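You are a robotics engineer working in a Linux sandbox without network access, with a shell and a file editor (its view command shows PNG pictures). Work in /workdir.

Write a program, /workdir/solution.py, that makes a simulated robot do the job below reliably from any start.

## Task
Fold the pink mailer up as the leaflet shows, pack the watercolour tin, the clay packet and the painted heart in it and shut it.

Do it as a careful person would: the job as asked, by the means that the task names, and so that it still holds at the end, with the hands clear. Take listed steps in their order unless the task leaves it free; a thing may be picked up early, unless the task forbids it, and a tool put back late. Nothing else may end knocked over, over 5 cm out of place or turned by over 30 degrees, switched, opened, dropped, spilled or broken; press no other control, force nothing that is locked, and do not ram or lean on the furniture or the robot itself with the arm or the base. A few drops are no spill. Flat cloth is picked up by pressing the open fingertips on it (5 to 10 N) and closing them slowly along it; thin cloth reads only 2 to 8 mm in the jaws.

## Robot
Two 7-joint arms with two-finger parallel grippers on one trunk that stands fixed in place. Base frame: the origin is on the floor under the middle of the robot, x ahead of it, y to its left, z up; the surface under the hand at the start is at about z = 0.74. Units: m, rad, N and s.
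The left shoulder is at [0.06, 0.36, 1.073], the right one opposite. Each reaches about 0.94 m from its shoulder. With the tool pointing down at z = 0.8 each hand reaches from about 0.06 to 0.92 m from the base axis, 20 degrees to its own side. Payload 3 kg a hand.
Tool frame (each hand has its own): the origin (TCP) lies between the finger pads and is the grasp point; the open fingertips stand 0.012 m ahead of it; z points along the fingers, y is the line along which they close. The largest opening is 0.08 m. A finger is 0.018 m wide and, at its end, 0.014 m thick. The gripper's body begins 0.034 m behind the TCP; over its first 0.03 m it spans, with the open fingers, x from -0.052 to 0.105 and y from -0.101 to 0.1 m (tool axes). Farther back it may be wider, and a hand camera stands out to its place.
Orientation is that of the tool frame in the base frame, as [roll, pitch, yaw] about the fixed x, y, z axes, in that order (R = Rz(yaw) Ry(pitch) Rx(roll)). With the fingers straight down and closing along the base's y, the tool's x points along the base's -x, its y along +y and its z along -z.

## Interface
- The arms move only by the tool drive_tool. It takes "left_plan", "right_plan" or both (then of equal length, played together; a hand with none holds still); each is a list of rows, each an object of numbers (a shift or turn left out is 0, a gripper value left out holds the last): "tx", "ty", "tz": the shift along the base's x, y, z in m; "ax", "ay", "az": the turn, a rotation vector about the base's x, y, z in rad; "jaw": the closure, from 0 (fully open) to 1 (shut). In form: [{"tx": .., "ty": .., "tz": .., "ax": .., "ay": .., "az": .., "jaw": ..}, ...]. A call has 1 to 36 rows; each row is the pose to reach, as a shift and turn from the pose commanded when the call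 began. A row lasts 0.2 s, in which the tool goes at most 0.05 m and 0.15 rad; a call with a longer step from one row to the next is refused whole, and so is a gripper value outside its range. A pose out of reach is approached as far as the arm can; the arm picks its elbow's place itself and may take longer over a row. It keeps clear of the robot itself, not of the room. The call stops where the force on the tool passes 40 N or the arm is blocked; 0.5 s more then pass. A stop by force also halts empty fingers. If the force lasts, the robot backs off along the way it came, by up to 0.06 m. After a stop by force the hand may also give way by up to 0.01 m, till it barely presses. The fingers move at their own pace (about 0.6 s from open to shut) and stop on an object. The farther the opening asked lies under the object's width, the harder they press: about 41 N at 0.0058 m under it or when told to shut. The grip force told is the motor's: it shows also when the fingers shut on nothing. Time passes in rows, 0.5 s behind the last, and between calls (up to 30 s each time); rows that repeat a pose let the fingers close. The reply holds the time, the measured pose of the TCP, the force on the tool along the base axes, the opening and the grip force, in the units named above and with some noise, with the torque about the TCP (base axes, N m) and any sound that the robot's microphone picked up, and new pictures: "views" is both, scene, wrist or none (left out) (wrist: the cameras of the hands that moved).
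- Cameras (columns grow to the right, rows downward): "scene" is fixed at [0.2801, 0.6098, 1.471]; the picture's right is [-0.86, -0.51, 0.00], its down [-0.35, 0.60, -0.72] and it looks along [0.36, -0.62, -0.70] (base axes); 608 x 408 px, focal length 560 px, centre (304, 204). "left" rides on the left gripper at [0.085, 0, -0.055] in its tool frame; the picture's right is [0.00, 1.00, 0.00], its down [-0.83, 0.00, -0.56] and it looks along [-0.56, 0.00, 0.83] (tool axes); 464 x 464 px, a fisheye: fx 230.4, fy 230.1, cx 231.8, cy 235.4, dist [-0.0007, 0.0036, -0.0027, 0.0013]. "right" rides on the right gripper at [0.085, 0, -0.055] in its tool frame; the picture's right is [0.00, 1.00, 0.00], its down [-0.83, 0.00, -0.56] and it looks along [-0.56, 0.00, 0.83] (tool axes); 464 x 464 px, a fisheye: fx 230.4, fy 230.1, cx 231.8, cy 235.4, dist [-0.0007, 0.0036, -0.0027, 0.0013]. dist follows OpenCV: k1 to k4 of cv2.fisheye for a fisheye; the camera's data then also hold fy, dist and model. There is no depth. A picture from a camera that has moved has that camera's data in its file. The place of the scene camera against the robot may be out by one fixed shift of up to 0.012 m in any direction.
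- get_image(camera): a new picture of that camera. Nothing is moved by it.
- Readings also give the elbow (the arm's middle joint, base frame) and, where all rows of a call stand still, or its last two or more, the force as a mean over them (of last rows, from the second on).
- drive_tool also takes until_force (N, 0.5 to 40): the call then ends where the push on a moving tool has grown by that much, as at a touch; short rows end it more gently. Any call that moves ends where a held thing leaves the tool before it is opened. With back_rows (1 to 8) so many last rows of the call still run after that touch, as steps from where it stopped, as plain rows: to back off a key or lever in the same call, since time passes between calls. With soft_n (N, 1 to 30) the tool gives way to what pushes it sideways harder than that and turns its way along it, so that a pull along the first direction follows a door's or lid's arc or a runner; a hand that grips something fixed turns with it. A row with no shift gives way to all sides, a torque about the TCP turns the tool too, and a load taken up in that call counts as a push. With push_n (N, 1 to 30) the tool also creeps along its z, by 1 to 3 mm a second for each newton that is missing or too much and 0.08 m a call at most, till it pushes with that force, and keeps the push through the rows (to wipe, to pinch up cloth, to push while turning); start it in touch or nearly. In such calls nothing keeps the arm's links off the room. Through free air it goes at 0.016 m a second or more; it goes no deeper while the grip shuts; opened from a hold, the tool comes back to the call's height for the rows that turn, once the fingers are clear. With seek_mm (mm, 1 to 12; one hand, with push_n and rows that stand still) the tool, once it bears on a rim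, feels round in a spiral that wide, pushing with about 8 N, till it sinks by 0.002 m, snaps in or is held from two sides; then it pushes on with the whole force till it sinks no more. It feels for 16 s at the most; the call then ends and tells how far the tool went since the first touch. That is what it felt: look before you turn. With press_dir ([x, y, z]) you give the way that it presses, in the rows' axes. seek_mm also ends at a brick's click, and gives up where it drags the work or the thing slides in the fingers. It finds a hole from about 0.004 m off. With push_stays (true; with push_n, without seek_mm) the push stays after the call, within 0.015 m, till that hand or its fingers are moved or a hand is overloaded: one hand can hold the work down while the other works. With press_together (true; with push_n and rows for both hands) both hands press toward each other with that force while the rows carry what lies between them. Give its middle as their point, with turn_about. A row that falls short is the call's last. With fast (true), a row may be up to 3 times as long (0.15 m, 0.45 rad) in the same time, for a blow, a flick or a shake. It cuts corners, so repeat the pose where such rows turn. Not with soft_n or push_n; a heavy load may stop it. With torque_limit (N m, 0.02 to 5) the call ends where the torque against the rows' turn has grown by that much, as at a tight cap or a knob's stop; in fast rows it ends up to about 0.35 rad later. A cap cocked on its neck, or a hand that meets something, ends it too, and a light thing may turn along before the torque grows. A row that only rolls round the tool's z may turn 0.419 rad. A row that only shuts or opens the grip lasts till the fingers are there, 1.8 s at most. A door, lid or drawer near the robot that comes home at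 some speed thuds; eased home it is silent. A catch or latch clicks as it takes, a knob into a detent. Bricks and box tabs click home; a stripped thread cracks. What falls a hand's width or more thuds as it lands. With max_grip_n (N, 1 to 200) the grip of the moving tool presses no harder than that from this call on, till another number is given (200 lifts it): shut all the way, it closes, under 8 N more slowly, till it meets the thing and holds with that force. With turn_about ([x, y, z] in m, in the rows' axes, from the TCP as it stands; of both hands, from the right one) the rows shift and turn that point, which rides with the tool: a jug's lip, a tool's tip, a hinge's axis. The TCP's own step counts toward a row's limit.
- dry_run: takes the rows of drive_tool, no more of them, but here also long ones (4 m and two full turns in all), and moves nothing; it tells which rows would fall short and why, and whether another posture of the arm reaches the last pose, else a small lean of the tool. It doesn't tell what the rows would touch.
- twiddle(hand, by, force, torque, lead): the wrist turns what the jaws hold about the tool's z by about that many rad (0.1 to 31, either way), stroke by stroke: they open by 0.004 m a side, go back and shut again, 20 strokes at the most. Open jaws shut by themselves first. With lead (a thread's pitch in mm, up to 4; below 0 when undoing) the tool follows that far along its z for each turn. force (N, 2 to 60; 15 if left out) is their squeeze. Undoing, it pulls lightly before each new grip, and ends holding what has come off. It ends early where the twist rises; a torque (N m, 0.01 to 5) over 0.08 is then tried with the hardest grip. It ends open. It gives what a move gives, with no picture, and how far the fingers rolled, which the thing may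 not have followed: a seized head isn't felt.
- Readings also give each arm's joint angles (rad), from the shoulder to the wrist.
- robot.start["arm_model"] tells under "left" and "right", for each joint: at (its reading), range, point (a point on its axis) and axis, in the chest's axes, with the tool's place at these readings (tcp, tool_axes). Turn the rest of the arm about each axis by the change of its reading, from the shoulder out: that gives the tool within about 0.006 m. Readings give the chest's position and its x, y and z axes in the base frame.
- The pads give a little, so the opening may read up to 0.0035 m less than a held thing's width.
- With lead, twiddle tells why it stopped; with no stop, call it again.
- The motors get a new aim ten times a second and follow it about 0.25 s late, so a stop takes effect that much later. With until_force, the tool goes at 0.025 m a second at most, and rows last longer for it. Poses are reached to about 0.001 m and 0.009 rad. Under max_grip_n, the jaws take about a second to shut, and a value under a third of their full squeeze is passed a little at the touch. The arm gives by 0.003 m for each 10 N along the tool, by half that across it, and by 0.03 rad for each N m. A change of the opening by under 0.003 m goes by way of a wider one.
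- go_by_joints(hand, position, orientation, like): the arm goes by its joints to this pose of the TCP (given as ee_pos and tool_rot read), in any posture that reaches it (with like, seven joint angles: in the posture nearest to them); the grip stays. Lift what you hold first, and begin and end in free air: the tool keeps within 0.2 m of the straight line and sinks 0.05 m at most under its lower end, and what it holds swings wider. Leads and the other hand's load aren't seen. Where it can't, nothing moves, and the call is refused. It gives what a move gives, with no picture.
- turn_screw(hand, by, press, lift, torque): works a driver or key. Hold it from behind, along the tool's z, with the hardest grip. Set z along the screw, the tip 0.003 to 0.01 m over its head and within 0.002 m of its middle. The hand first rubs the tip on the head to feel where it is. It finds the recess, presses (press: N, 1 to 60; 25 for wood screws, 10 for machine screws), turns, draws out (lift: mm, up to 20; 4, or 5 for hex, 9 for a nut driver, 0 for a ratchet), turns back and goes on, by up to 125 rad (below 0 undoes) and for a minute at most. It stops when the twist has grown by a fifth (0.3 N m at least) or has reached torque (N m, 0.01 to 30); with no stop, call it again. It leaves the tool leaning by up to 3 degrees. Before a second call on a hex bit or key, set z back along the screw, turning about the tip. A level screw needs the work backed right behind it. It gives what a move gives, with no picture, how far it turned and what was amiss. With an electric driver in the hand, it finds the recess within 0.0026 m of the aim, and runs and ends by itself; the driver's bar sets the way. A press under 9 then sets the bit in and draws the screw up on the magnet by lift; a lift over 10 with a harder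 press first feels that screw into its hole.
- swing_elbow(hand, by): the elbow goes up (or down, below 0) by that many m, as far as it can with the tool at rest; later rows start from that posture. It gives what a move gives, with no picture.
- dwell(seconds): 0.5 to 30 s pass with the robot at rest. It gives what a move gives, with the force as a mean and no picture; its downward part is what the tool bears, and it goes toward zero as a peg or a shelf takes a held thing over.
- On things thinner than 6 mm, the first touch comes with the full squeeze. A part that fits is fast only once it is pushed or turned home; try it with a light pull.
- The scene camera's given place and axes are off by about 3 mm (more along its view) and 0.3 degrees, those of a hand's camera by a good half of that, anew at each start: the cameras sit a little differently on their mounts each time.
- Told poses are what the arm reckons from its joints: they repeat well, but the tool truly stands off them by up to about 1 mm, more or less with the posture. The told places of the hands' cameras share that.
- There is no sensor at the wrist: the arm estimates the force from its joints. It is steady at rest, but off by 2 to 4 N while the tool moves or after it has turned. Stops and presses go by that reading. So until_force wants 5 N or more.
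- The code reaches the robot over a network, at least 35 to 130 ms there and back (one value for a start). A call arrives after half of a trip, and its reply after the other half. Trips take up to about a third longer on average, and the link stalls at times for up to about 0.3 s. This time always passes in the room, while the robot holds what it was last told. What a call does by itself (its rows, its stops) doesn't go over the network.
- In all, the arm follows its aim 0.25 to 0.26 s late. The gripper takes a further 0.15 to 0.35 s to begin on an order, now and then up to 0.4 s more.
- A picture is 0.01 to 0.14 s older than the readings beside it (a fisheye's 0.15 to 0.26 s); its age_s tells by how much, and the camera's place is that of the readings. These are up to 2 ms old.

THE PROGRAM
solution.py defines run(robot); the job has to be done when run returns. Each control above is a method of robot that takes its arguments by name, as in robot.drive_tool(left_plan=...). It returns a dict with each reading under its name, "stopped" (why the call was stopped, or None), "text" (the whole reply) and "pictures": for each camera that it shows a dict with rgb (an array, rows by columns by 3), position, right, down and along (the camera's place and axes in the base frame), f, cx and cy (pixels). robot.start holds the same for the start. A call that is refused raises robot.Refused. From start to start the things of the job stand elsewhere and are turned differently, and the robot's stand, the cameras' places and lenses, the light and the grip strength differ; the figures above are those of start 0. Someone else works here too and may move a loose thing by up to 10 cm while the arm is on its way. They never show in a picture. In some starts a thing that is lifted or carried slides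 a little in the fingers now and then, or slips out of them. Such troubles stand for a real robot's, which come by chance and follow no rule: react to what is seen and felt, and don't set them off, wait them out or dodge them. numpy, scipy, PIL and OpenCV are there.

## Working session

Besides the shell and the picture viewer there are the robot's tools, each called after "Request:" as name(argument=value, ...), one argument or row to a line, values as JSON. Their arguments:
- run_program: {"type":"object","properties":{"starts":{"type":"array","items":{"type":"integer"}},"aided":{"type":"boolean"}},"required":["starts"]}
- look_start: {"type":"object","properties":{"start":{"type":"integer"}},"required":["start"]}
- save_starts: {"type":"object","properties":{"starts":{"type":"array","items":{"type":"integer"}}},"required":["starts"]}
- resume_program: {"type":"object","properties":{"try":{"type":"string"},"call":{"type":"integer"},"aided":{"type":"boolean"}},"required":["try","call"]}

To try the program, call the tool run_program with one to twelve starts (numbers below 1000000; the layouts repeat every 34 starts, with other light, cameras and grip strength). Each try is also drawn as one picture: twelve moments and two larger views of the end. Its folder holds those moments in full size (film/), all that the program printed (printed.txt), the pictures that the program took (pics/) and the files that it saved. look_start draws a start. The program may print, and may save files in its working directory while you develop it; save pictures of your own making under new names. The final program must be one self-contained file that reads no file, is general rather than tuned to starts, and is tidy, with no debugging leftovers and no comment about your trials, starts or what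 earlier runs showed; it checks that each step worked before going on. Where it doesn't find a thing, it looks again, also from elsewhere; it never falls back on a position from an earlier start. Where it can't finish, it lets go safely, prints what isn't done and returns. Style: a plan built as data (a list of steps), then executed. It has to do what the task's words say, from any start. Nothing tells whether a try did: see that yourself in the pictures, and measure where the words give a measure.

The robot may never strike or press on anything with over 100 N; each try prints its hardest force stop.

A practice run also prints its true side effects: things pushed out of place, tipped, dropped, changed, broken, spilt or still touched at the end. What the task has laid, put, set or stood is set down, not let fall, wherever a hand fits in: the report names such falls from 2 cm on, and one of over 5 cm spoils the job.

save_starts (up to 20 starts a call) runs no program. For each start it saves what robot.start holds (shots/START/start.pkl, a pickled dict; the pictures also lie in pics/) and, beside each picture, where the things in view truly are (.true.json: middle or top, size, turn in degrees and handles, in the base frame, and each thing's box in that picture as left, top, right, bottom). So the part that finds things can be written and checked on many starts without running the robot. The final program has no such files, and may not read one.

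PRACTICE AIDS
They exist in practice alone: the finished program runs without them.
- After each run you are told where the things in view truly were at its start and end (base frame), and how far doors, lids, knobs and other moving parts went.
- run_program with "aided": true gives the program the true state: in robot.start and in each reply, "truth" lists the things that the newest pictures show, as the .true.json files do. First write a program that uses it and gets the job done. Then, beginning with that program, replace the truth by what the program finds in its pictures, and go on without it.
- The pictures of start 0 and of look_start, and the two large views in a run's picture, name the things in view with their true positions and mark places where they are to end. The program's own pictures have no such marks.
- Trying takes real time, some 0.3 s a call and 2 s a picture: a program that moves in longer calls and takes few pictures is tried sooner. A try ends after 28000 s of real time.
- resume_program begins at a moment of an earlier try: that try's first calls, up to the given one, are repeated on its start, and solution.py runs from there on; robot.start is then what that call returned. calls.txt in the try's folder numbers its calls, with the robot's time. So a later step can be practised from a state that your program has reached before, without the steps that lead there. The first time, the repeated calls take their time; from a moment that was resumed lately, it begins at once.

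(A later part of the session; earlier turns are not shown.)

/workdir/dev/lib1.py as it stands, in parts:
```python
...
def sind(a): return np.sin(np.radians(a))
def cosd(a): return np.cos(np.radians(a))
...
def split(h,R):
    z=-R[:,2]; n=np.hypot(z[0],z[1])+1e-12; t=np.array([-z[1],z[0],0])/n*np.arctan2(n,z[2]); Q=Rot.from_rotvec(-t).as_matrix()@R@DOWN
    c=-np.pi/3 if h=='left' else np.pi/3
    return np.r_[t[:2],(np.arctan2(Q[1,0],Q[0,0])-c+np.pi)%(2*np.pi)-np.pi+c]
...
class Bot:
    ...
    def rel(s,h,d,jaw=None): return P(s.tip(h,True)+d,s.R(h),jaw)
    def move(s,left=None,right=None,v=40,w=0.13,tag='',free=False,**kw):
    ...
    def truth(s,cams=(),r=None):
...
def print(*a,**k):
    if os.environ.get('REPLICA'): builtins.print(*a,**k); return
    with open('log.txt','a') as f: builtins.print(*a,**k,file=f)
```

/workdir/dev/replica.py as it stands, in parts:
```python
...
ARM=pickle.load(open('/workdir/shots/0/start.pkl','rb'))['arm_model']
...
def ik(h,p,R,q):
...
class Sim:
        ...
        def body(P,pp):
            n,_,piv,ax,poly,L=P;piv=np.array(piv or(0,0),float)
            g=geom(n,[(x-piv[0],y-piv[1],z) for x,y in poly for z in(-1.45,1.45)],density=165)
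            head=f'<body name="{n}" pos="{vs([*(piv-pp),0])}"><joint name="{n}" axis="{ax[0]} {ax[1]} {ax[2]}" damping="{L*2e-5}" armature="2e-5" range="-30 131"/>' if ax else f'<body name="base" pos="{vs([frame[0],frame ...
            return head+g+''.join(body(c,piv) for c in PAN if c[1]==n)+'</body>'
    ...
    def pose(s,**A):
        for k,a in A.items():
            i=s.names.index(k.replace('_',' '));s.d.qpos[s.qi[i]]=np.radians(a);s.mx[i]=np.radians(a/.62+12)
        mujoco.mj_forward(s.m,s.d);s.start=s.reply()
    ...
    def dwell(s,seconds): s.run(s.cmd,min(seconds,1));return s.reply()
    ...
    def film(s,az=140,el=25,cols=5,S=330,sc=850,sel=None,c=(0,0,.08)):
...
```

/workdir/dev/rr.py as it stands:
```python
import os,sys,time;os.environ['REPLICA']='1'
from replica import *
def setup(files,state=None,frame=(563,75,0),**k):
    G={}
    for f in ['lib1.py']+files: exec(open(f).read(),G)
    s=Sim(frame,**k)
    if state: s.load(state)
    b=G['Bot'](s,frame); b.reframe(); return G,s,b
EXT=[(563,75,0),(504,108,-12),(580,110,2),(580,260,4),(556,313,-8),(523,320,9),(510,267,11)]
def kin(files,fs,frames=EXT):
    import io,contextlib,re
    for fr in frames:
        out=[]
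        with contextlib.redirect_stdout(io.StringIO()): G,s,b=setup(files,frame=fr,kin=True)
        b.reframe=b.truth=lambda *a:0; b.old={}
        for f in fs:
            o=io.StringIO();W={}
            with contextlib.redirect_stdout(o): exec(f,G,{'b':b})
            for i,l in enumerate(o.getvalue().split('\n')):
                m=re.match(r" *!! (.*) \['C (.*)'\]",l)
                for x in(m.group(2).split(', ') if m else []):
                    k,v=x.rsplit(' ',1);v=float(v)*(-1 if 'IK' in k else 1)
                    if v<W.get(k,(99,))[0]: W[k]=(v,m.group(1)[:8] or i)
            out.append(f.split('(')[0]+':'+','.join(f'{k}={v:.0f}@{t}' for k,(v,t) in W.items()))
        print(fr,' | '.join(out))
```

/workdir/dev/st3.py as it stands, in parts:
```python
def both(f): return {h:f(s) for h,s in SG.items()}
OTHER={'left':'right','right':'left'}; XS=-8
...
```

```bash
cd /workdir/dev
cat > st5.py <<'E'
def lidpt(b,phi,u,w,y):
    return np.array([b.hx-u*sind(phi)-w*cosd(phi),y,64.5+u*cosd(phi)-w*sind(phi)])
def wing(b,s,a,psi,g,phi=0,r=34,u=60,back=0,pad=True):
    """rear finger's pad edge on the wing's outer face"""
    p=lidpt(b,phi,u,r*sind(a)-1.5*cosd(a)*pad,s*(77+r*cosd(a)+1.5*sind(a)*pad))
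    return P(p,att(s*(90+psi),60,s*(90+psi)),g,[0,-s*max(g,3)/2*pad,12+back])
def tuckpt(b,a,phi=0,Y=25):
    r=np.interp(a,[0,70,110],[46,50,76]); T=lidpt(b,phi,105,0,Y)
    if a<=90: return P(T+[-r*sind(a)+1.5*cosd(a),0,r*cosd(a)+1.5*sind(a)],att(90,25,-90),0,[8.7,14,12])
    r-=28; return P(T+[-r*sind(a)+1.5*cosd(a),0,r*cosd(a)+1.5*sind(a)],att(90,25,-90),0,[8.7,-14,12])
def fold_tuck(b,phi0,T=10):
    b.move(left=[P([20,250,170],att(0,20,90),50),wing(b,1,0,0,50,phi0,back=50,pad=False),wing(b,1,0,0,50,phi0,pad=False)],right=[P([0,-150,270],att(90,25,-90),0),P([100,0,270],att(90,25,-90),0),P([100,25,220],att(90,25,-90),0)],free=True)
    b.move(left=[wing(b,1,0,0,g,phi0,pad=False) for g in(35,20,8,0,0)]+[wing(b,1,0,0,0)],v=3,tag='pinch',views='wrist')
    for a0,a1 in((0,50),(60,90),(95,130)): b.move(right=[tuckpt(b,a) for a in range(a0,a1+1,5)],v=10,tag=f'tk{a1}',views='wrist'); b.truth(['left'])
    b.last=b.r.dwell(seconds=T)
    b.move(right=[tuckpt(b,a) for a in(115,100,90)]+[P([5,25,220],att(90,25,-90),0),P([5,-150,220],att(90,25,-90),50)],v=20,tag='tk rel',views='wrist')
def fold_wings(b,T=8):
    b.move(right=[P([20,-250,190],att(0,20,-90),50),wing(b,-1,0,0,50,back=50,pad=False),wing(b,-1,0,0,50,pad=False)],free=True)
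    b.move(right=[wing(b,-1,0,0,g,pad=False) for g in(35,20,8,0,0)],tag='pinch',views='wrist')
    b.move(**both(lambda s:[wing(b,s,a,a,0) for a in range(5,46,5)]),tag='w45',views='wrist')
    b.move(**both(lambda s:[wing(b,s,45,p,g) for p,g in((45,6),(45,12),(42,18),(38,24),(35,26))]),tag='open',views='wrist')
    b.move(**both(lambda s:[wing(b,s,a,np.interp(a,[45,80],[35,20]),26) for a in range(50,106,5)]),tag='w105',views='wrist')
    b.last=b.r.dwell(seconds=T)
def wingend(b,s,phi,y=75,u=72,w=30):
    return P(lidpt(b,phi,u,w,s*y),att(s*90,70,s*90),0,CAMF)
def lower_lid(b,T=8):
    b.move(**both(lambda s:[wing(b,s,90,10,26,u=66),wingend(b,s,0,82),wingend(b,s,0,82),wingend(b,s,0)]),v=4,tag='ends',views='wrist')
    for a0,a1 in((3,21),(24,39),(42,57)): b.move(**both(lambda s:[wingend(b,s,a) for a in range(a0,a1+1,3)]),tag=f'lid{a1}',views='wrist')
    b.last=b.r.dwell(seconds=T)
    b.move(**both(lambda s:[wingend(b,s,56,90),P([-20,s*170,110],att(s*90,60,s*90),0)]),v=10,tag='rel',views='wrist')
E
cat > t.py <<'E'
from rr import *
G,s,b=setup(['st2.py','st3.py','st4.py','st5.py'],frame=(496,75,0))
A=dict(front_wall=87,back_wall=85)
for n in('left','right'):
    for k in('front_ear','back_ear','outer_wall','wall_top','inner_wall'): A[n+'_'+k]=90
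s.pose(**A); s.m.body('base').mass[0]+=.1
P,att=G['P'],G['att']; b.hx=58
b.move(right=P([-20,-230,170],att(45),80),left=P([-20,290,150],att(-90,25,90),80),free=True)
G['fold_tuck'](b,-4); G['fold_wings'](b); G['lower_lid'](b)
s.film(170,30,5,c=(0,0,.12))
E
python3 t.py
```

```text
     frame [496.  75.] 0.0
   !!  ['C CLICK 0']
   !! pinch ['C L.pad->left lid wing 56, L.pad+>left lid wing 59']
pinch t=11.3 | l e[0.1 0.2 0.1] F[0 1 0] g2.7
     T [ 3  2  0 -1  0] BW=90 FW=87 LO=90 RO=90 LT=90 RT=90 LI=90 RI=90 LFE=90 RFE=90 LBE=90 RBE=90
   !! tk50 ['C L.pad+>left lid wing 43, L.pad->left lid wing 42, R.f+>tuck flap 3']
tk50 t=14.4 | r e[ 0.5 -0.1  0.9] F[1 0 2] g-0.5
     T [-1  4  0 -4  0] TK=45 LW=3
     T [-1  4  0 -4  0] 
   !! tk90 ['C R.f+>tuck flap 3, L.pad+>left lid wing 46, L.pad->left lid wing 46']
tk90 t=16.3 | r e[-0.2  0.   0.8] F[0 0 2] g-0.5
     T [-1  5  0 -4  0] TK=89
     T [-1  5  0 -4  0] 
   !! tk130 ['C R.f+>tuck flap 2, L.pad+>left lid wing 43, L.pad->left lid wing 41, R.f->tuck flap 4']
tk130 t=18.4 | r e[-0.5 -0.1  0.8] F[-1  0  2] g-0.5
     T [-1  5  0 -3  0] TK=131
     T [-1  5  0 -3  0] 
   !! tk rel ['C R.f->tuck flap 3, L.pad+>left lid wing 52, L.pad->left lid wing 53, R.f+>tuck flap 1']
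tk rel t=22.9 | r e[-0.  0.  0.] F[0 0 0] g50.0
     T [-1  4  0 -2  0] BW=89 LID=1 TK=74
   !!  ['C L.pad+>left lid wing 49, L.pad->left lid wing 49']
   !! pinch ['C L.pad+>left lid wing 39, L.pad->left lid wing 39, R.pad->right lid wing 42, R.pad+>right lid wing 42']
pinch t=30.7 | r e[ 0.   0.1 -0.1] F[0 0 0] g2.7
     T [4 1 0 0 0] LW=0
   !! w45 ['C L.pad+>left lid wing 343, L.pad->left lid wing 413, R.pad+>right lid wing 216, R.pad->right lid wing 241, R.f->right lid wing 64, R.f->back wall 8, lim7 left 4, R.pad->back wall 2']
   !! w45 ['C IK left 379, lim7 left 0, L.pad+>left lid wing 103, L.pad->left lid wing 96, R.pad->back wall 2, R.f->back wall 2, R.f+>base 2, R.f->base 2, lim2 left 0, L.body>left outer wall 52']
   !! w45 ['C IK left 371, lim2 left 0, L.pad+>left lid wing 43, L.pad->left lid wing 49, L.body>left outer wall 28, R.f+>right lid wing 4, lim7 right 0, IK right 293, ARM -103, lim5 right 0, lim2 right 0, R.pad->right lid wing 7']
w45 t=52.8 | l e[-1.1  0.4  2.3] F[-2  2  5] g3.3 | r e[-0.  0.  0.] F[0 0 0] g-0.5
     T [-45   8  48  13  46] BW=83 LID=43 LW=37 RW=21
   !! open ['C IK left 352, lim2 left 0, IK right 287, lim2 right 0, ARM -71, L.pad+>left lid wing 16, L.pad->left lid wing 16, L.body>left outer wall 6, L.f->left lid wing 2, R.f+>right lid wing 1']
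open t=54.3 | l e[-0.1 -0.1  0. ] F[0 0 0] g26.0 | r e[-0.1  0.  -0. ] F[0 0 0] g26.0
     T [-12  -9   6  13   7] LID=28 LW=14 RW=19
   !! w105 ['C IK left 370, lim2 left 0, IK right 301, lim2 right 0, ARM -108, L.pad+>left lid wing 11, R.f+>right lid wing 0, L.pad->left lid wing 14, lim5 right 0, lim5 left 0, lim7 left 0, L.f+>left lid wing 19, L.body>lid 3, L.f+>tuck flap 3, L.body>tuck flap 11, L.f+>lid 5, L.f+>left wall top 3']
   !! w105 ['C L.f+>tuck flap 0']
w105 t=67.3 | l e[0. 0. 0.] F[0 0 0] g26.0 | r e[ 0. -0.  0.] F[0 0 0] g26.0
     T [156 108  54 141  83] LID=36 LW=31 RW=21
   !! ends ['C L.bbox>tuck flap 1']
ends t=71.4 | l e[-0.2  0.2  0.4] F[0 1 1] g-0.5 | r e[ 0. -0. -0.] F[0 0 0] g-0.5
     T [157 108  54 142  85] BW=85 LID=43 TK=99
   !! lid21 ['C L.bbox>tuck flap 2, L.body>front wall 0']
lid21 t=73.3 | l e[-0.2  0.3  0.5] F[0 1 1] g-0.5 | r e[ 0. -0. -0.] F[0 0 0] g-0.5
     T [155 109  54 143  87] BW=87 FW=89 LID=31 TK=101
   !! lid39 ['C L.body>front wall 19, L.bbox>tuck flap 2']
lid39 t=75.0 | l e[2.1 2.9 7.7] F[ 4  7 20] g-0.5 | r e[ 0. -0. -0.] F[0 0 0] g-0.5
     T [150 112  58 -36  95] BW=91 FW=91 LID=28 TK=97
   !! lid57 ['C L.body>front wall 51, L.bbox>tuck flap 1']
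   !! off lid57 left 21.584520041378905 0.15392237239860143
lid57 t=76.7 | l e[0. 0. 0.] F[ 5 18 51] g-0.5 | r e[ 0. -0. -0.] F[0 0 0] g-0.5
     T [144 116  64 -36 102] LID=30 TK=92
   !! rel ['C L.body>front wall 99, L.bbox>tuck flap 1, L.body>tuck flap 1']
   !! off rel left 21.584520040404716 0.1539305367444426
rel t=80.6 | l e[0. 0. 0.] F[0 0 0] g-0.5 | r e[0. 0. 0.] F[0 0 0] g-0.5
     T [209  90  54 146  88] BW=88 FW=88 LID=36 TK=74
```

View /workdir/pics/z.png

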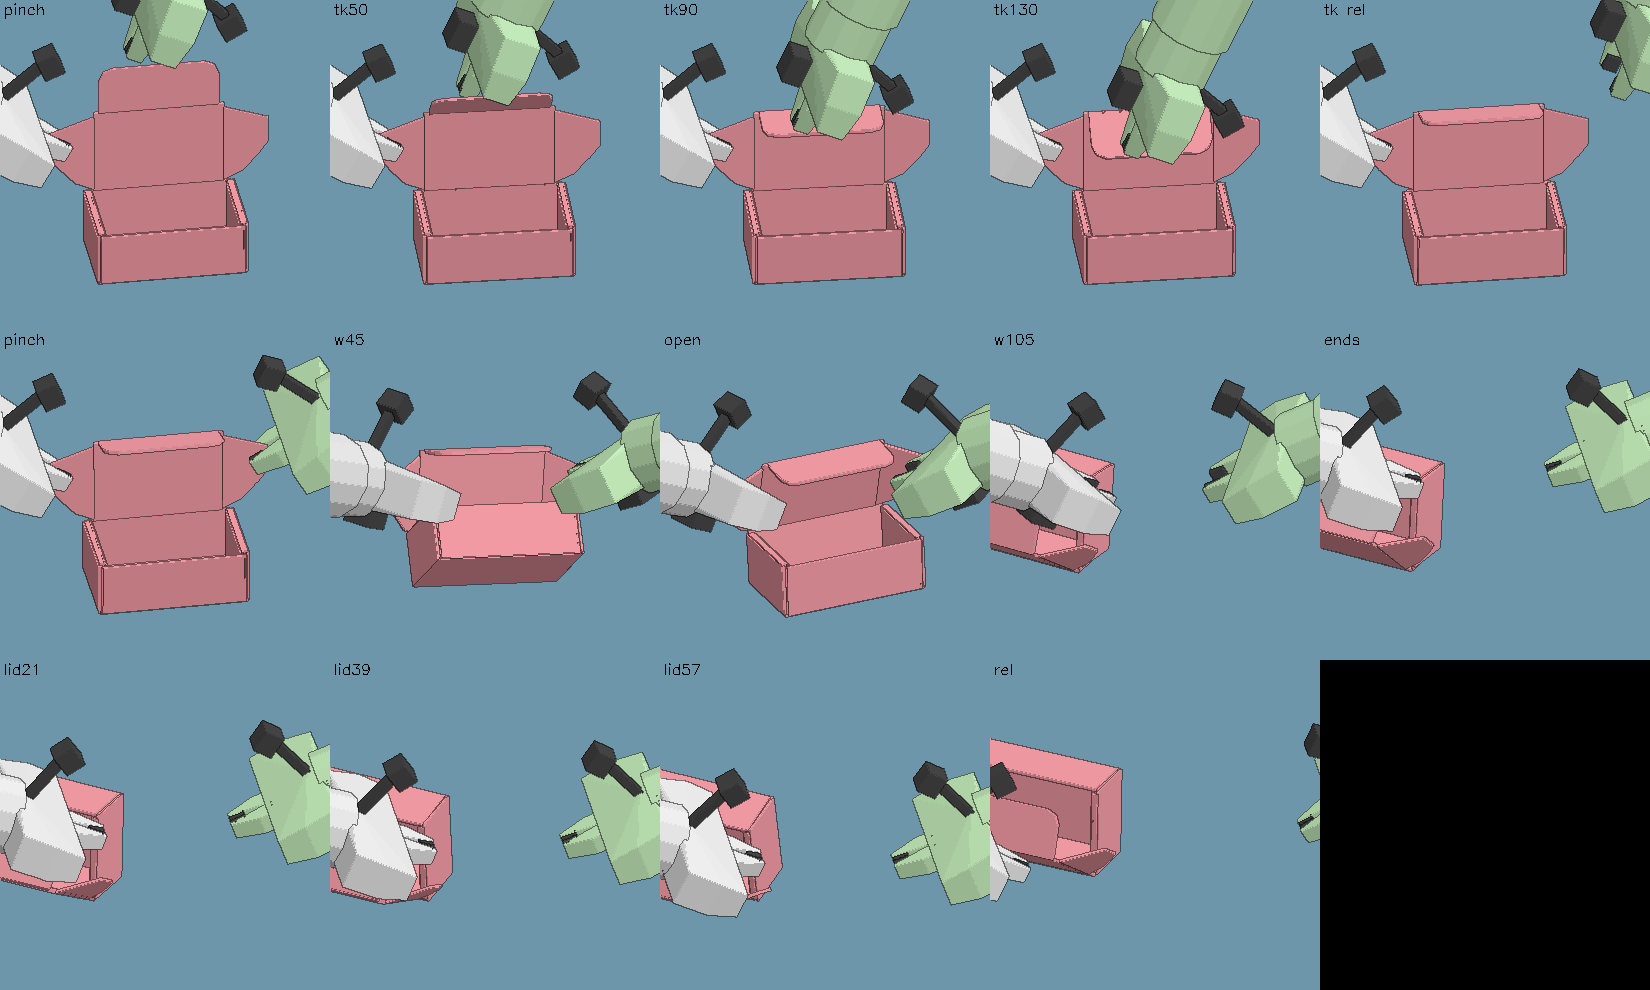

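```bash
cd /workdir/dev; sed -i "s|c=-np.pi/3 if h=='left' else np.pi/3|c=-np.pi/8 if h=='left' else np.pi/8|" lib1.py; python3 t.py | tail -22
```

```text
     T [-20   0   0   0   0] RW=29
   !! ends ['C L.body>left lid wing 71, L.pad->left lid wing 44, R.body>right lid wing 71, R.pad+>right lid wing 44, L.f->left lid wing 20, R.f+>right lid wing 20, L.pad+>left lid wing 39, R.pad->right lid wing 41']
ends t=41.3 | l e[-0.   7.5  1.8] F[ 0 60  7] g2.7 | r e[-0.2 -7.5  1.8] F[  0 -60   7] g2.7
     T [-41   0   6   0   7] BW=83 LID=14 LW=-1 RW=-1
   !! lid21 ['C L.body>left lid wing 83, L.pad+>left lid wing 39, L.pad->left lid wing 52, R.body>right lid wing 78, R.pad+>right lid wing 54, R.pad->right lid wing 35']
   !! off lid21 left 21.086043940276934 0.04221932317184725
   !! off lid21 right 21.068097755085283 0.042956249012812996
lid21 t=43.2 | l e[0. 0. 0.] F[10 60 50] g2.7 | r e[0. 0. 0.] F[  9 -60  49] g2.7
     T [-42   0   0   0   0] BW=91 LID=1
   !! lid39 ['C L.body>left lid wing 126, L.pad+>left lid wing 100, L.pad->left lid wing 167, R.body>right lid wing 128, R.pad+>right lid wing 155, R.pad->right lid wing 102, L.f+>left wall top 24, R.f->right wall top 29, L.f->left lid wing 5']
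lid39 t=44.9 | l e[5.2 6.9 9.1] F[22 78 71] g16.7 | r e[ 5.2 -6.9  9. ] F[ 21 -77  71] g16.6
     T [-48   0  28   0  33] BW=81 FW=90 LT=84 RT=84 LBE=92 RBE=91 LID=82 TK=73 LW=-10 RW=-11
   !! lid57 ['C L.body>left lid wing 69, L.pad+>left lid wing 128, L.f->left lid wing 16, L.pad->left lid wing 189, R.body>right lid wing 73, R.pad+>right lid wing 227, R.pad->right lid wing 158, L.f+>left wall top 49, R.f->right wall top 46, R.f+>right lid wing 16']
   !! off lid57 left 31.356931808562177 0.09904372422527406
   !! off lid57 right 31.29655424521529 0.099179870756261
lid57 t=46.6 | l e[0. 0. 0.] F[ 23  78 125] g18.0 | r e[0. 0. 0.] F[ 22 -77 125] g18.1
     T [-51   0  25   0  28] BW=80 LT=79 RT=79 LBE=94 RBE=94 LID=83 TK=70
   !! rel ['C L.body>left lid wing 66, L.pad+>left lid wing 181, L.f->left lid wing 46, L.pad->left lid wing 268, R.body>right lid wing 60, R.f+>right lid wing 43, R.pad+>right lid wing 268, R.pad->right lid wing 179, L.f+>left wall top 72, R.f->right wall top 70, LOW -8']
   !! off rel left 85.64811918091429 0.16230131543320697
   !! off rel right 85.73767020582284 0.16270075675547882
rel t=50.7 | l e[0. 0. 0.] F[  40 -134   96] g20.1 | r e[0. 0. 0.] F[ 39 134  96] g20.2
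     T [-51   0  24   0  27] BW=78 FW=91 LO=88 RO=88 LT=76 RT=76 LI=88 RI=88 LBE=89 RBE=89 LID=86 TK=68 LW=-18 RW=-18
```

```bash
cd /workdir/dev; python3 t.py | grep -A8 '!! w45' | head -14
```

```text
   !! w45 ['C L.pad+>left lid wing 38, L.pad->left lid wing 39, R.pad+>right lid wing 43, R.pad->right lid wing 42, lim5 right 0']
w45 t=33.0 | l e[-0.   0.1  0.1] F[0 0 0] g2.7 | r e[ 0.  -0.1 -0. ] F[0 0 0] g2.6
     T [3 0 0 1 0] LW=44 RW=46
   !! open ['C lim5 right 0, L.pad+>left lid wing 10, L.pad->left lid wing 11, R.pad+>right lid wing 12, R.pad->right lid wing 10, IK right 2']
open t=34.5 | l e[ 0.1  0.3 -0. ] F[0 1 0] g26.0 | r e[ 0.1 -0.3  0. ] F[ 0 -1  0] g26.1
     T  BW=91 LID=4 LW=28 RW=32
   !! w105 ['C L.pad->left lid wing 21, R.pad+>right lid wing 22, L.body>left lid wing 24, R.body>right lid wing 23']
   !! off w105 left 16.578711794158778 0.022943310449096713
   !! off w105 right 16.711669906243632 0.023281372428086516
```

```bash
cd /workdir/dev; python3 - <<'E'
s=open('st5.py').read()
s=s[:s.index('def fold_wings')].replace('u=60','u=72')+'''def wpush(b,s,a,psi,g,phi=0,r=36,u=64.5):
    p=lidpt(b,phi,u,r*sind(a)-1.5*cosd(a),s*(77+r*cosd(a)+1.5*sind(a)))
    return P(p,att(s*(90+psi),60,s*(90+psi)),g,[8.7,-s*g/2,12])
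def fold_wings(b,A=70):
    b.move(right=[P([20,-250,190],att(0,20,-90),50),wing(b,-1,0,0,50,back=50,pad=False),wing(b,-1,0,0,50,pad=False)],free=True)
    b.move(right=[wing(b,-1,0,0,g,pad=False) for g in(35,20,8,0,0)],tag='pinch',views='wrist')
    for h,s in SG.items():
        b.move(**{h:[wing(b,s,a,a,0) for a in range(5,A+1,5)]},tag='wA',views='wrist')
        b.move(**{h:[wpush(b,s,a,p,g,r=30,u=79.5) for a,p,g in((A,A,6),(A+3,A-2,12),(A+6,A-6,18),(A+10,A-12,24),(A+15,A-18,28),(95,A-25,32),(95,20,32),(95,0,32),(95,0,20),(95,0,10),(95,0,0))]},tag='w95',views='wrist')
def lower_lid(b,T=8):
    for a0,a1 in((3,21),(24,39),(42,57)): b.move(**both(lambda s:[wpush(b,s,95,0,0,a,30,79.5) for a in range(a0,a1+1,3)]),tag=f'lid{a1}',views='wrist')
    b.last=b.r.dwell(seconds=T)
    b.move(**both(lambda s:[wpush(b,s,60,0,0,56,30,79.5),P([-20,s*170,110],att(s*90,60,s*90),0)]),v=10,tag='rel',views='wrist')
'''
open('st5.py','w').write(s)
E
python3 t.py | tail -n +22
```

```text
   !! pinch ['C L.pad+>left lid wing 42, L.pad->left lid wing 43, R.pad->right lid wing 43, R.pad+>right lid wing 44']
pinch t=30.7 | r e[-0.   0.3  0. ] F[0 1 0] g2.6
     T [3 5 0 0 0] LW=0
   !! wA ['C L.pad+>left lid wing 151, L.pad->left lid wing 156, R.pad+>right lid wing 51, R.pad->right lid wing 52, IK left 62, lim5 left 0']
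   !! wA ['C IK left 172, lim5 left 0, L.pad+>left lid wing 41, L.pad->left lid wing 73, R.pad+>right lid wing 47, R.pad->right lid wing 44, L.body>tuck flap 6, L.body>left lid wing 11, L.f->left lid wing 17, L.f+>left lid wing 13, L.bbox>left lid wing 7, lim2 left 0']
wA t=43.9 | l e[0.1 1.3 4.8] F[ 1  3 12] g-0.5
     T [-22 -28   8  25   9] BW=83 LID=27 TK=99 LW=17 RW=28
   !! w95 ['C IK left 180, lim2 left 0, L.body>tuck flap 5, L.bbox>left lid wing 147, L.f+>left lid wing 17, R.pad+>right lid wing 49, R.pad->right lid wing 48, lim5 left 0, L.f+>lid 4, L.body>left lid wing 142, L.bbox>tuck flap 18, L.f->left lid wing 10']
   !! w95 ['C IK left 10, lim5 left 0, L.body>tuck flap 2, L.f->left lid wing 2, R.pad+>right lid wing 58, R.pad->right lid wing 55, L.body>left lid wing 3, L.f+>left lid wing 5, L.f+>lid 1']
w95 t=58.5 | l e[ 0. -0.  0.] F[0 0 0] g-0.5
     T [-40 -29  14  26  10] LID=18 TK=75 LW=55 RW=26
   !! wA ['C R.pad+>right lid wing 61, R.pad->right lid wing 45, L.f+>left lid wing 6, lim5 right 0, IK right 79, ARM 3, L.f+>lid 23, lim2 right 0, R.cam>tuck flap 3, R.body>tuck flap 1']
   !! wA ['C lim2 right 0, R.body>tuck flap 2, IK right 91']
wA t=71.7 | r e[-0.  -0.3  0.5] F[ 0 -1  1] g-0.5
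     T [-75  14   0  61   0] BW=88 LID=26 TK=97 RW=41
   !! w95 ['C IK right 102, lim2 right 0, R.body>tuck flap 2, ARM -1, lim5 right 0']
   !! w95 ['C lim5 right 0, ARM -37, R.cam>tuck flap 0, R.body>tuck flap 0']
w95 t=86.3 | r e[0. 0. 0.] F[0 0 0] g-0.5
     T [-75  14   0  61   0] LID=18 TK=75
   !! lid21 ['C ARM -38']
lid21 t=88.2 | l e[ 0. -0.  0.] F[0 0 0] g-0.5 | r e[0. 0. 0.] F[0 0 0] g-0.5
     T [-75  14   0  61   0] 
   !! lid39 ['C ARM -37']
lid39 t=89.9 | l e[ 0. -0.  0.] F[0 0 0] g-0.5 | r e[0. 0. 0.] F[0 0 0] g-0.5
     T [-75  14   0  61   0] 
   !! lid57 ['C ARM -37']
lid57 t=91.6 | l e[ 0. -0.  0.] F[0 0 0] g-0.5 | r e[0. 0. 0.] F[0 0 0] g-0.5
     T [-75  14   0  61   0] 
   !! rel ['C ARM -35']
rel t=95.1 | l e[ 0. -0.  0.] F[0 0 0] g-0.5 | r e[0. 0. 0.] F[0 0 0] g-0.5
     T [-75  14   0  61   0] 
```

View /workdir/pics/z.png

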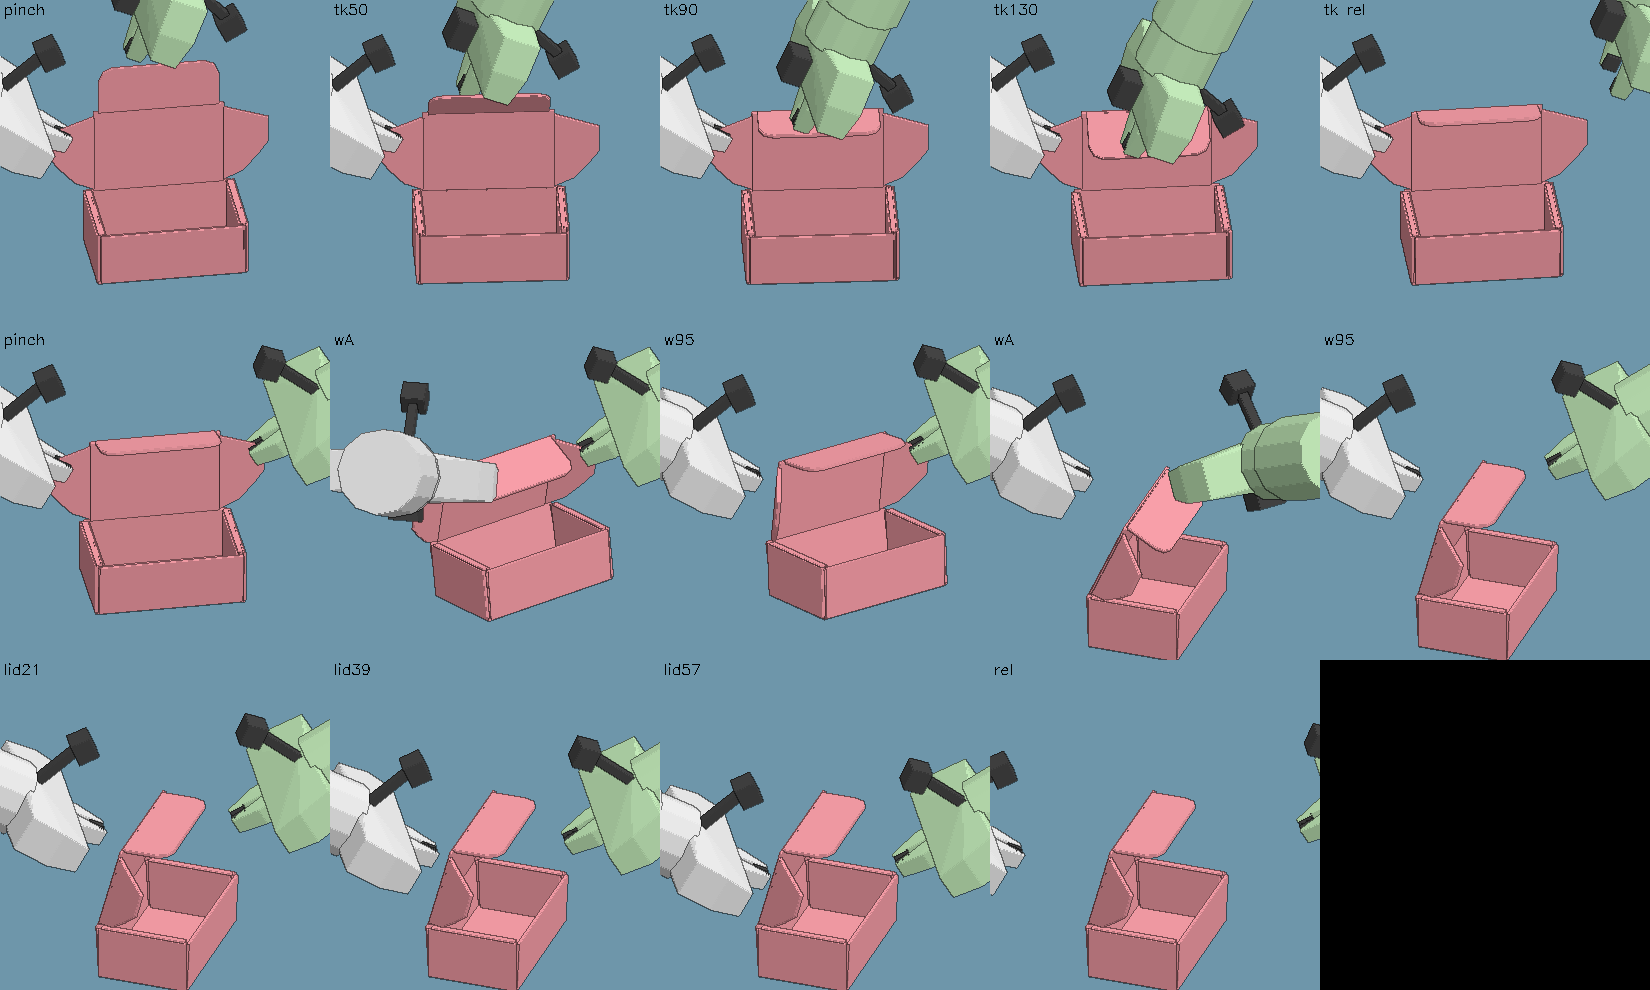

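```bash
cd /workdir/dev; cat > t2.py <<'E'
from rr import *
G,s,b=setup(['st2.py'],kin=True); att=G['att']
print(ARM['left']['range'].round(2).tolist())
for h,sg in(('left',1),('right',-1)):
  for fr in((496,75),(496,200),(496,320),(568,107),(568,275)):
    o=[]
    for L in(30,45,55):
        q=np.array(ARM[h]['at']); ok=None
        path=[(-sg*90*t,L*t,0) for t in np.linspace(0,1,12)]+[(-sg*90+sg*p,L,p) for p in range(0,111,5)]
        for yaw,l,p in path:
            R=att(yaw,l,sg*(90+p)); tip=np.array([fr[0]+54-38*np.sin(np.radians(p)),fr[1]+sg*(77+38*np.cos(np.radians(p))),860])
            for _ in range(3): q,e=ik(h,(tip-R[:,2]*12)/1000,R,q)
            lo,hi=ARM[h]['range'].T
            if p==90: q90=q.copy()
            if e>.001 or np.minimum(q-lo,hi-q).min()<.05: break
        o.append(f'L{L}: psi {p} q{np.round(q,1)}')
    print(h,fr,*o)
E
python3 t2.py
```

```text
     frame [563.  75.] 0.0
[[-2.86, 2.86], [-1.73, 1.73], [-2.86, 2.86], [0.1, 3.04], [-2.86, 2.86], [-0.58, 3.12], [-3.65, 2.08]]
left (496, 75) L30: psi 110 q[ 1.2  0.6 -0.6  2.   2.7 -0.4 -1.7] L45: psi 60 q[ 0.2  0.2  0.2  2.4  2.9  0.3 -3. ] L55: psi 60 q[-0.1  0.2  0.4  2.6  2.9  0.5 -3.1]
left (496, 200) L30: psi 85 q[ 0.7  0.2 -0.4  2.4  2.8 -0.1 -2.6] L45: psi 75 q[ 0.1  0.1  0.   2.6  2.9  0.3 -3. ] L55: psi 75 q[-0.2  0.1  0.3  2.7  2.9  0.6 -3.1]
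left (496, 320) L30: psi 100 q[ 0.6  0.2 -0.5  2.4  2.8 -0.1 -2.6] L45: psi 90 q[ 0.1  0.1 -0.1  2.6  2.9  0.3 -3. ] L55: psi 85 q[-0.5  0.1  0.3  2.7  2.8  0.6 -3. ]
left (568, 107) L30: psi 100 q[ 0.2  0.5  0.4  2.1  1.8 -0.6 -1.2] L45: psi 65 q[ 0.1  0.3  0.2  2.2  2.9  0.2 -3. ] L55: psi 60 q[-0.6  0.4  0.8  2.3  2.9  0.4 -3.3]
left (568, 275) L30: psi 110 q[ 0.6  0.5 -0.4  2.1  2.6 -0.2 -2. ] L45: psi 80 q[-0.4  0.3  0.4  2.3  2.8  0.2 -3. ] L55: psi 80 q[-0.5  0.2  0.4  2.4  2.9  0.5 -3.1]
right (496, 75) L30: psi 110 q[ 2.   1.  -1.2  2.2  0.8  0.5  0.7] L45: psi 40 q[-0.3  0.7  0.9  2.5  0.2 -0.6 -0.8] L55: psi 30 q[-0.6  1.   1.1  2.5 -0.  -0.6 -1.1]
right (496, 200) L30: psi 110 q[ 1.7  0.8 -0.9  1.9  0.2  0.6  1.3] L45: psi 80 q[ 1.2  0.8 -0.1  1.7  1.8 -0.5 -1. ] L55: psi 30 q[-0.1  0.9  0.8  2.3 -0.  -0.6 -0.7]
right (496, 320) L30: psi 110 q[ 1.4  1.  -0.5  1.3 -0.1  0.9  1.5] L45: psi 110 q[ 1.9  1.5 -1.3  1.3  0.7  0.9  1.3] L55: psi 35 q[ 0.5  0.9  0.5  1.9  0.2 -0.6 -0.5]
right (568, 107) L30: psi 110 q[ 1.6  0.8 -0.9  2.   0.3  0.4  1. ] L45: psi 55 q[ 0.2  0.6  0.5  2.2  0.4 -0.5 -0.6] L55: psi 40 q[-0.3  0.9  0.9  2.3  0.1 -0.6 -0.9]
right (568, 275) L30: psi 110 q[ 1.3  1.  -0.5  1.3 -0.1  0.8  1.4] L45: psi 110 q[ 1.7  1.5 -1.3  1.3  0.7  0.8  1.2] L55: psi 45 q[ 0.5  0.9  0.5  1.9  0.4 -0.6 -0.6]
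```

```bash
cd /workdir/dev
cat > st5.py <<'E'
def lidpt(b,phi,u,w,y):
    return np.array([b.hx-u*sind(phi)-w*cosd(phi),y,64.5+u*cosd(phi)-w*sind(phi)])
def outw(s,l): return att(-s*90,l,s*90)
def tuckpt(b,a,phi=0,Y=25):
    r=np.interp(a,[0,70,110],[46,50,76])-28*(a>90); T=lidpt(b,phi,105,0,Y)
    return P(T+[-r*sind(a)+1.5*cosd(a),0,r*cosd(a)+1.5*sind(a)],outw(-1,25),0,[8.7,14 if a<=90 else -14,12])
def fold_tuck(b,phi0,T=10):
    def wing(g,y=111,phi=phi0): return P(lidpt(b,phi,60,0,y),outw(1,60),g)
    b.move(left=[P([40,230,160],outw(1,30),50),wing(50,160),wing(50)],right=[P([0,-150,270],outw(-1,25),0),P([100,0,270],outw(-1,25),0),P([100,25,220],outw(-1,25),0)],free=True)
    b.move(left=[wing(g) for g in(35,20,8,0,0)]+[wing(0,phi=0)],v=3,tag='pinch',views='wrist',max_grip_n=200)
    for a0,a1 in((0,50),(60,90),(95,135)): b.move(right=[tuckpt(b,a) for a in range(a0,a1+1,5)],v=10,tag=f'tk{a1}',views='wrist'); b.truth(['left'])
    b.last=b.r.dwell(seconds=T)
    b.move(right=[tuckpt(b,a) for a in(115,100,90)]+[P([5,25,220],outw(-1,25),0),P([25,-20,220],outw(-1,25),80)],v=20,tag='tk rel',views='wrist')
def clamp(b,h):
    s=SG[h]
    def at(z,g): return P([b.hx-28,s*20,z],outw(s,25),g)
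    b.move(**{h:[at(220,80),at(168,80)]},free=True)
    b.move(**{h:at(168,0)},max_grip_n=15,tag='clamp',views='wrist')
def unclamp(b,h):
    s=SG[h]
    b.move(**{h:[b.rel(h,[0,0,0],80)]*2+[b.rel(h,[0,s*20,50],80),P([60,s*190,200],outw(s,40),80)]},free=True)
def wingpt(b,s,a,phi=0,u=68,r0=38,l=60):
    r=np.interp(a,[0,60,105],[r0,r0+4,r0+28])-28*(a>90)
    return P(lidpt(b,phi,u,r*sind(a)-1.5*cosd(a),s*(77+r*cosd(a)+1.5*sind(a))),outw(s,l),0,[-8.7,s*(-14 if a<=90 else 14),12])
def fold_wing(b,h,T=8):
    s=SG[h]
    b.move(**{h:[P([b.hx+28,s*170,130],outw(s,60),0),P([b.hx+28,s*120,125],outw(s,60),0)]},free=True)
    for a0,a1 in((0,60),(65,130)): b.move(**{h:[wingpt(b,s,a) for a in range(a0,a1+1,5)]},v=10,tag=f'w{a1}',views='wrist'); b.truth([OTHER[h]])
    b.last=b.r.dwell(seconds=T)
    b.move(**{h:[wingpt(b,s,110),wingpt(b,s,95),P([b.hx-44,s*115,137],outw(s,50),0)]},v=15,tag='w rel',views='wrist'); b.truth([OTHER[h]])
def fold_wings(b):
    clamp(b,'right'); b.move(left=[b.rel('left',[0,0,0],30)]*2+[b.rel('left',[0,50,10],30)],free=True)
    fold_wing(b,'left'); unclamp(b,'right'); b.move(left=P([26,120,220],outw(1,25),80),free=True); clamp(b,'left'); fold_wing(b,'right'); unclamp(b,'left')
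def lower_lid(b,T=8):
    def at(s,phi,y=75): return P(lidpt(b,phi,78,30,s*y),outw(s,50),0,[-8.7,s*14,12])
    b.move(**both(lambda s:at(s,0,110)),free=True); b.move(**both(lambda s:at(s,0)),v=6,tag='in',views='both')
    for a0,a1 in((3,21),(24,39),(42,57)): b.move(**both(lambda s:[at(s,a) for a in range(a0,a1+1,3)]),tag=f'lid{a1}',views='both')
    b.last=b.r.dwell(seconds=T)
    b.move(**both(lambda s:[at(s,56,90),P([-20,s*200,150],outw(s,30),0)]),v=10,tag='rel',views='both')
E
python3 t.py | grep -v '\] $'
```

```text
     frame [496.  75.] 0.0
   !!  ['C CLICK 0']
   !! pinch ['C L.pad+>left lid wing 53, L.pad->left lid wing 52']
pinch t=8.3 | l e[0.  0.1 0.2] F[0 0 1] g2.6
     T [ 3  1  0 -1  0] BW=90 FW=87 LO=90 RO=90 LT=90 RT=90 LI=90 RI=90 LFE=90 RFE=90 LBE=90 RBE=90
   !! tk50 ['C L.pad+>left lid wing 50, L.pad->left lid wing 51, R.f+>tuck flap 3']
tk50 t=11.4 | r e[ 0.5 -0.1  0.9] F[1 0 2] g-0.5
     T [-1  4  0 -3  0] TK=45 LW=3
   !! tk90 ['C R.f+>tuck flap 3, L.pad+>left lid wing 42, L.pad->left lid wing 44']
tk90 t=13.3 | r e[-0.2 -0.   0.8] F[0 0 2] g-0.5
     T [-1  4  0 -4  0] TK=89
   !! tk135 ['C R.f+>tuck flap 1, R.f->tuck flap 4, L.pad+>left lid wing 44, L.pad->left lid wing 43']
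tk135 t=15.6 | r e[-0.9 -0.3  1.4] F[-2 -1  3] g-0.5
     T [-1  4  0 -3  0] LID=2 TK=135
   !! tk rel ['C R.f->tuck flap 3, L.pad+>left lid wing 49, L.pad->left lid wing 49, R.f+>tuck flap 0']
tk rel t=18.9 | r e[-0.  0.  0.] F[0 0 0] g80.0
     T [-1  4  0 -3  0] TK=77
   !!  ['C L.pad+>left lid wing 35, L.pad->left lid wing 35']
   !! clamp ['C L.pad+>left lid wing 38, L.pad->left lid wing 38, R.pad+>tuck flap 15, R.pad->lid 15']
clamp t=20.7 | r e[-0.3 -0.4  0.1] F[-1 -1  0] g58.0
     T [ 2  3  0 -1  0] BW=88 LW=1
   !!  ['C R.pad->lid 15, R.pad+>tuck flap 15, L.pad+>left lid wing 10, L.pad->left lid wing 10']
   !!  ['C R.pad->lid 15, R.pad+>tuck flap 15']
   !! w60 ['C R.pad->lid 15, R.pad+>tuck flap 16, L.f->left lid wing 2']
w60 t=26.4 | l e[0.7 0.5 0. ] F[2 1 0] g-0.5
     T [0 2 0 0 0] BW=90 LID=-1 LW=60
   !! w130 ['C R.pad->lid 15, R.pad+>tuck flap 16, L.f->left lid wing 3, L.f+>left lid wing 3']
w130 t=29.7 | l e[-0.3  0.9 -0.1] F[-1  2  0] g-0.5
     T [0 2 0 0 0] BW=88 LID=1 LW=131
   !! w rel ['C R.pad->lid 17, R.pad+>tuck flap 16, L.f+>left lid wing 2, L.pad->left lid wing 0']
w rel t=32.2 | l e[-0. -0.  0.] F[0 0 0] g-0.5
     T [0 2 0 0 0] LW=74
   !!  ['C R.pad->lid 15, R.pad+>tuck flap 15']
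   !!  ['C L.pad+>lid 0']
   !! clamp ['C L.pad+>lid 15, L.pad->tuck flap 15']
clamp t=37.8 | l e[0. 0. 0.] F[0 0 0] g57.8
   !!  ['C L.pad+>lid 15, L.pad->tuck flap 15']
   !! w60 ['C L.pad+>lid 15, L.pad->tuck flap 16, R.f+>right lid wing 2']
w60 t=42.6 | r e[ 0.7 -0.5  0.1] F[ 2 -1  0] g-0.3
     T [-1 -1  0 -1  0] BW=90 LID=-2 RW=58
   !! w130 ['C L.pad+>lid 15, L.pad->tuck flap 16, R.f+>right lid wing 3, R.f->right lid wing 3']
w130 t=45.9 | r e[-0.4 -0.8 -0.2] F[-1 -2  0] g-0.3
     T [-2 -1  0  0  0] BW=87 LID=1 RW=131
   !! w rel ['C L.pad+>lid 16, L.pad->tuck flap 15, R.f->right lid wing 2, R.pad+>right lid wing 0']
w rel t=48.4 | r e[-0.  0.  0.] F[0 0 0] g-0.3
     T [-2 -2  0  0  0] RW=74
   !!  ['C L.pad+>lid 15, L.pad->tuck flap 15']
   !! in ['C L.pad->left lid wing 0, R.pad->right lid wing 0, L.f+>left lid wing 1, R.f->right lid wing 1']
in t=53.3 | l e[0.  0.4 0.1] F[0 1 0] g-0.3 | r e[-0.  -0.2 -0. ] F[ 0 -1  0] g-0.3
     T [-1  3  0  0  0] BW=84 LW=99 RW=90
   !! lid21 ['C L.f+>left lid wing 1, R.f->right lid wing 1']
lid21 t=55.2 | l e[-0.   0.3  0.1] F[0 1 0] g-0.3 | r e[ 0.  -0.2  0.1] F[ 0 -1  0] g-0.3
     T [-2  3  0  0  0] BW=91 LW=98
   !! lid39 ['C L.f+>left lid wing 1, R.f->right lid wing 1']
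lid39 t=56.9 | l e[-0. -0.  0.] F[0 0 0] g-0.3 | r e[ 0. -0. -0.] F[0 0 0] g-0.3
     T [-2  2  0  0  0] BW=85 LID=0 LW=74 RW=74
lid57 t=58.6 | l e[-0. -0.  0.] F[0 0 0] g-0.3 | r e[ 0. -0. -0.] F[0 0 0] g-0.3
rel t=63.1 | l e[ 0. -0.  0.] F[0 0 0] g-0.3 | r e[0. 0. 0.] F[0 0 0] g-0.3
```

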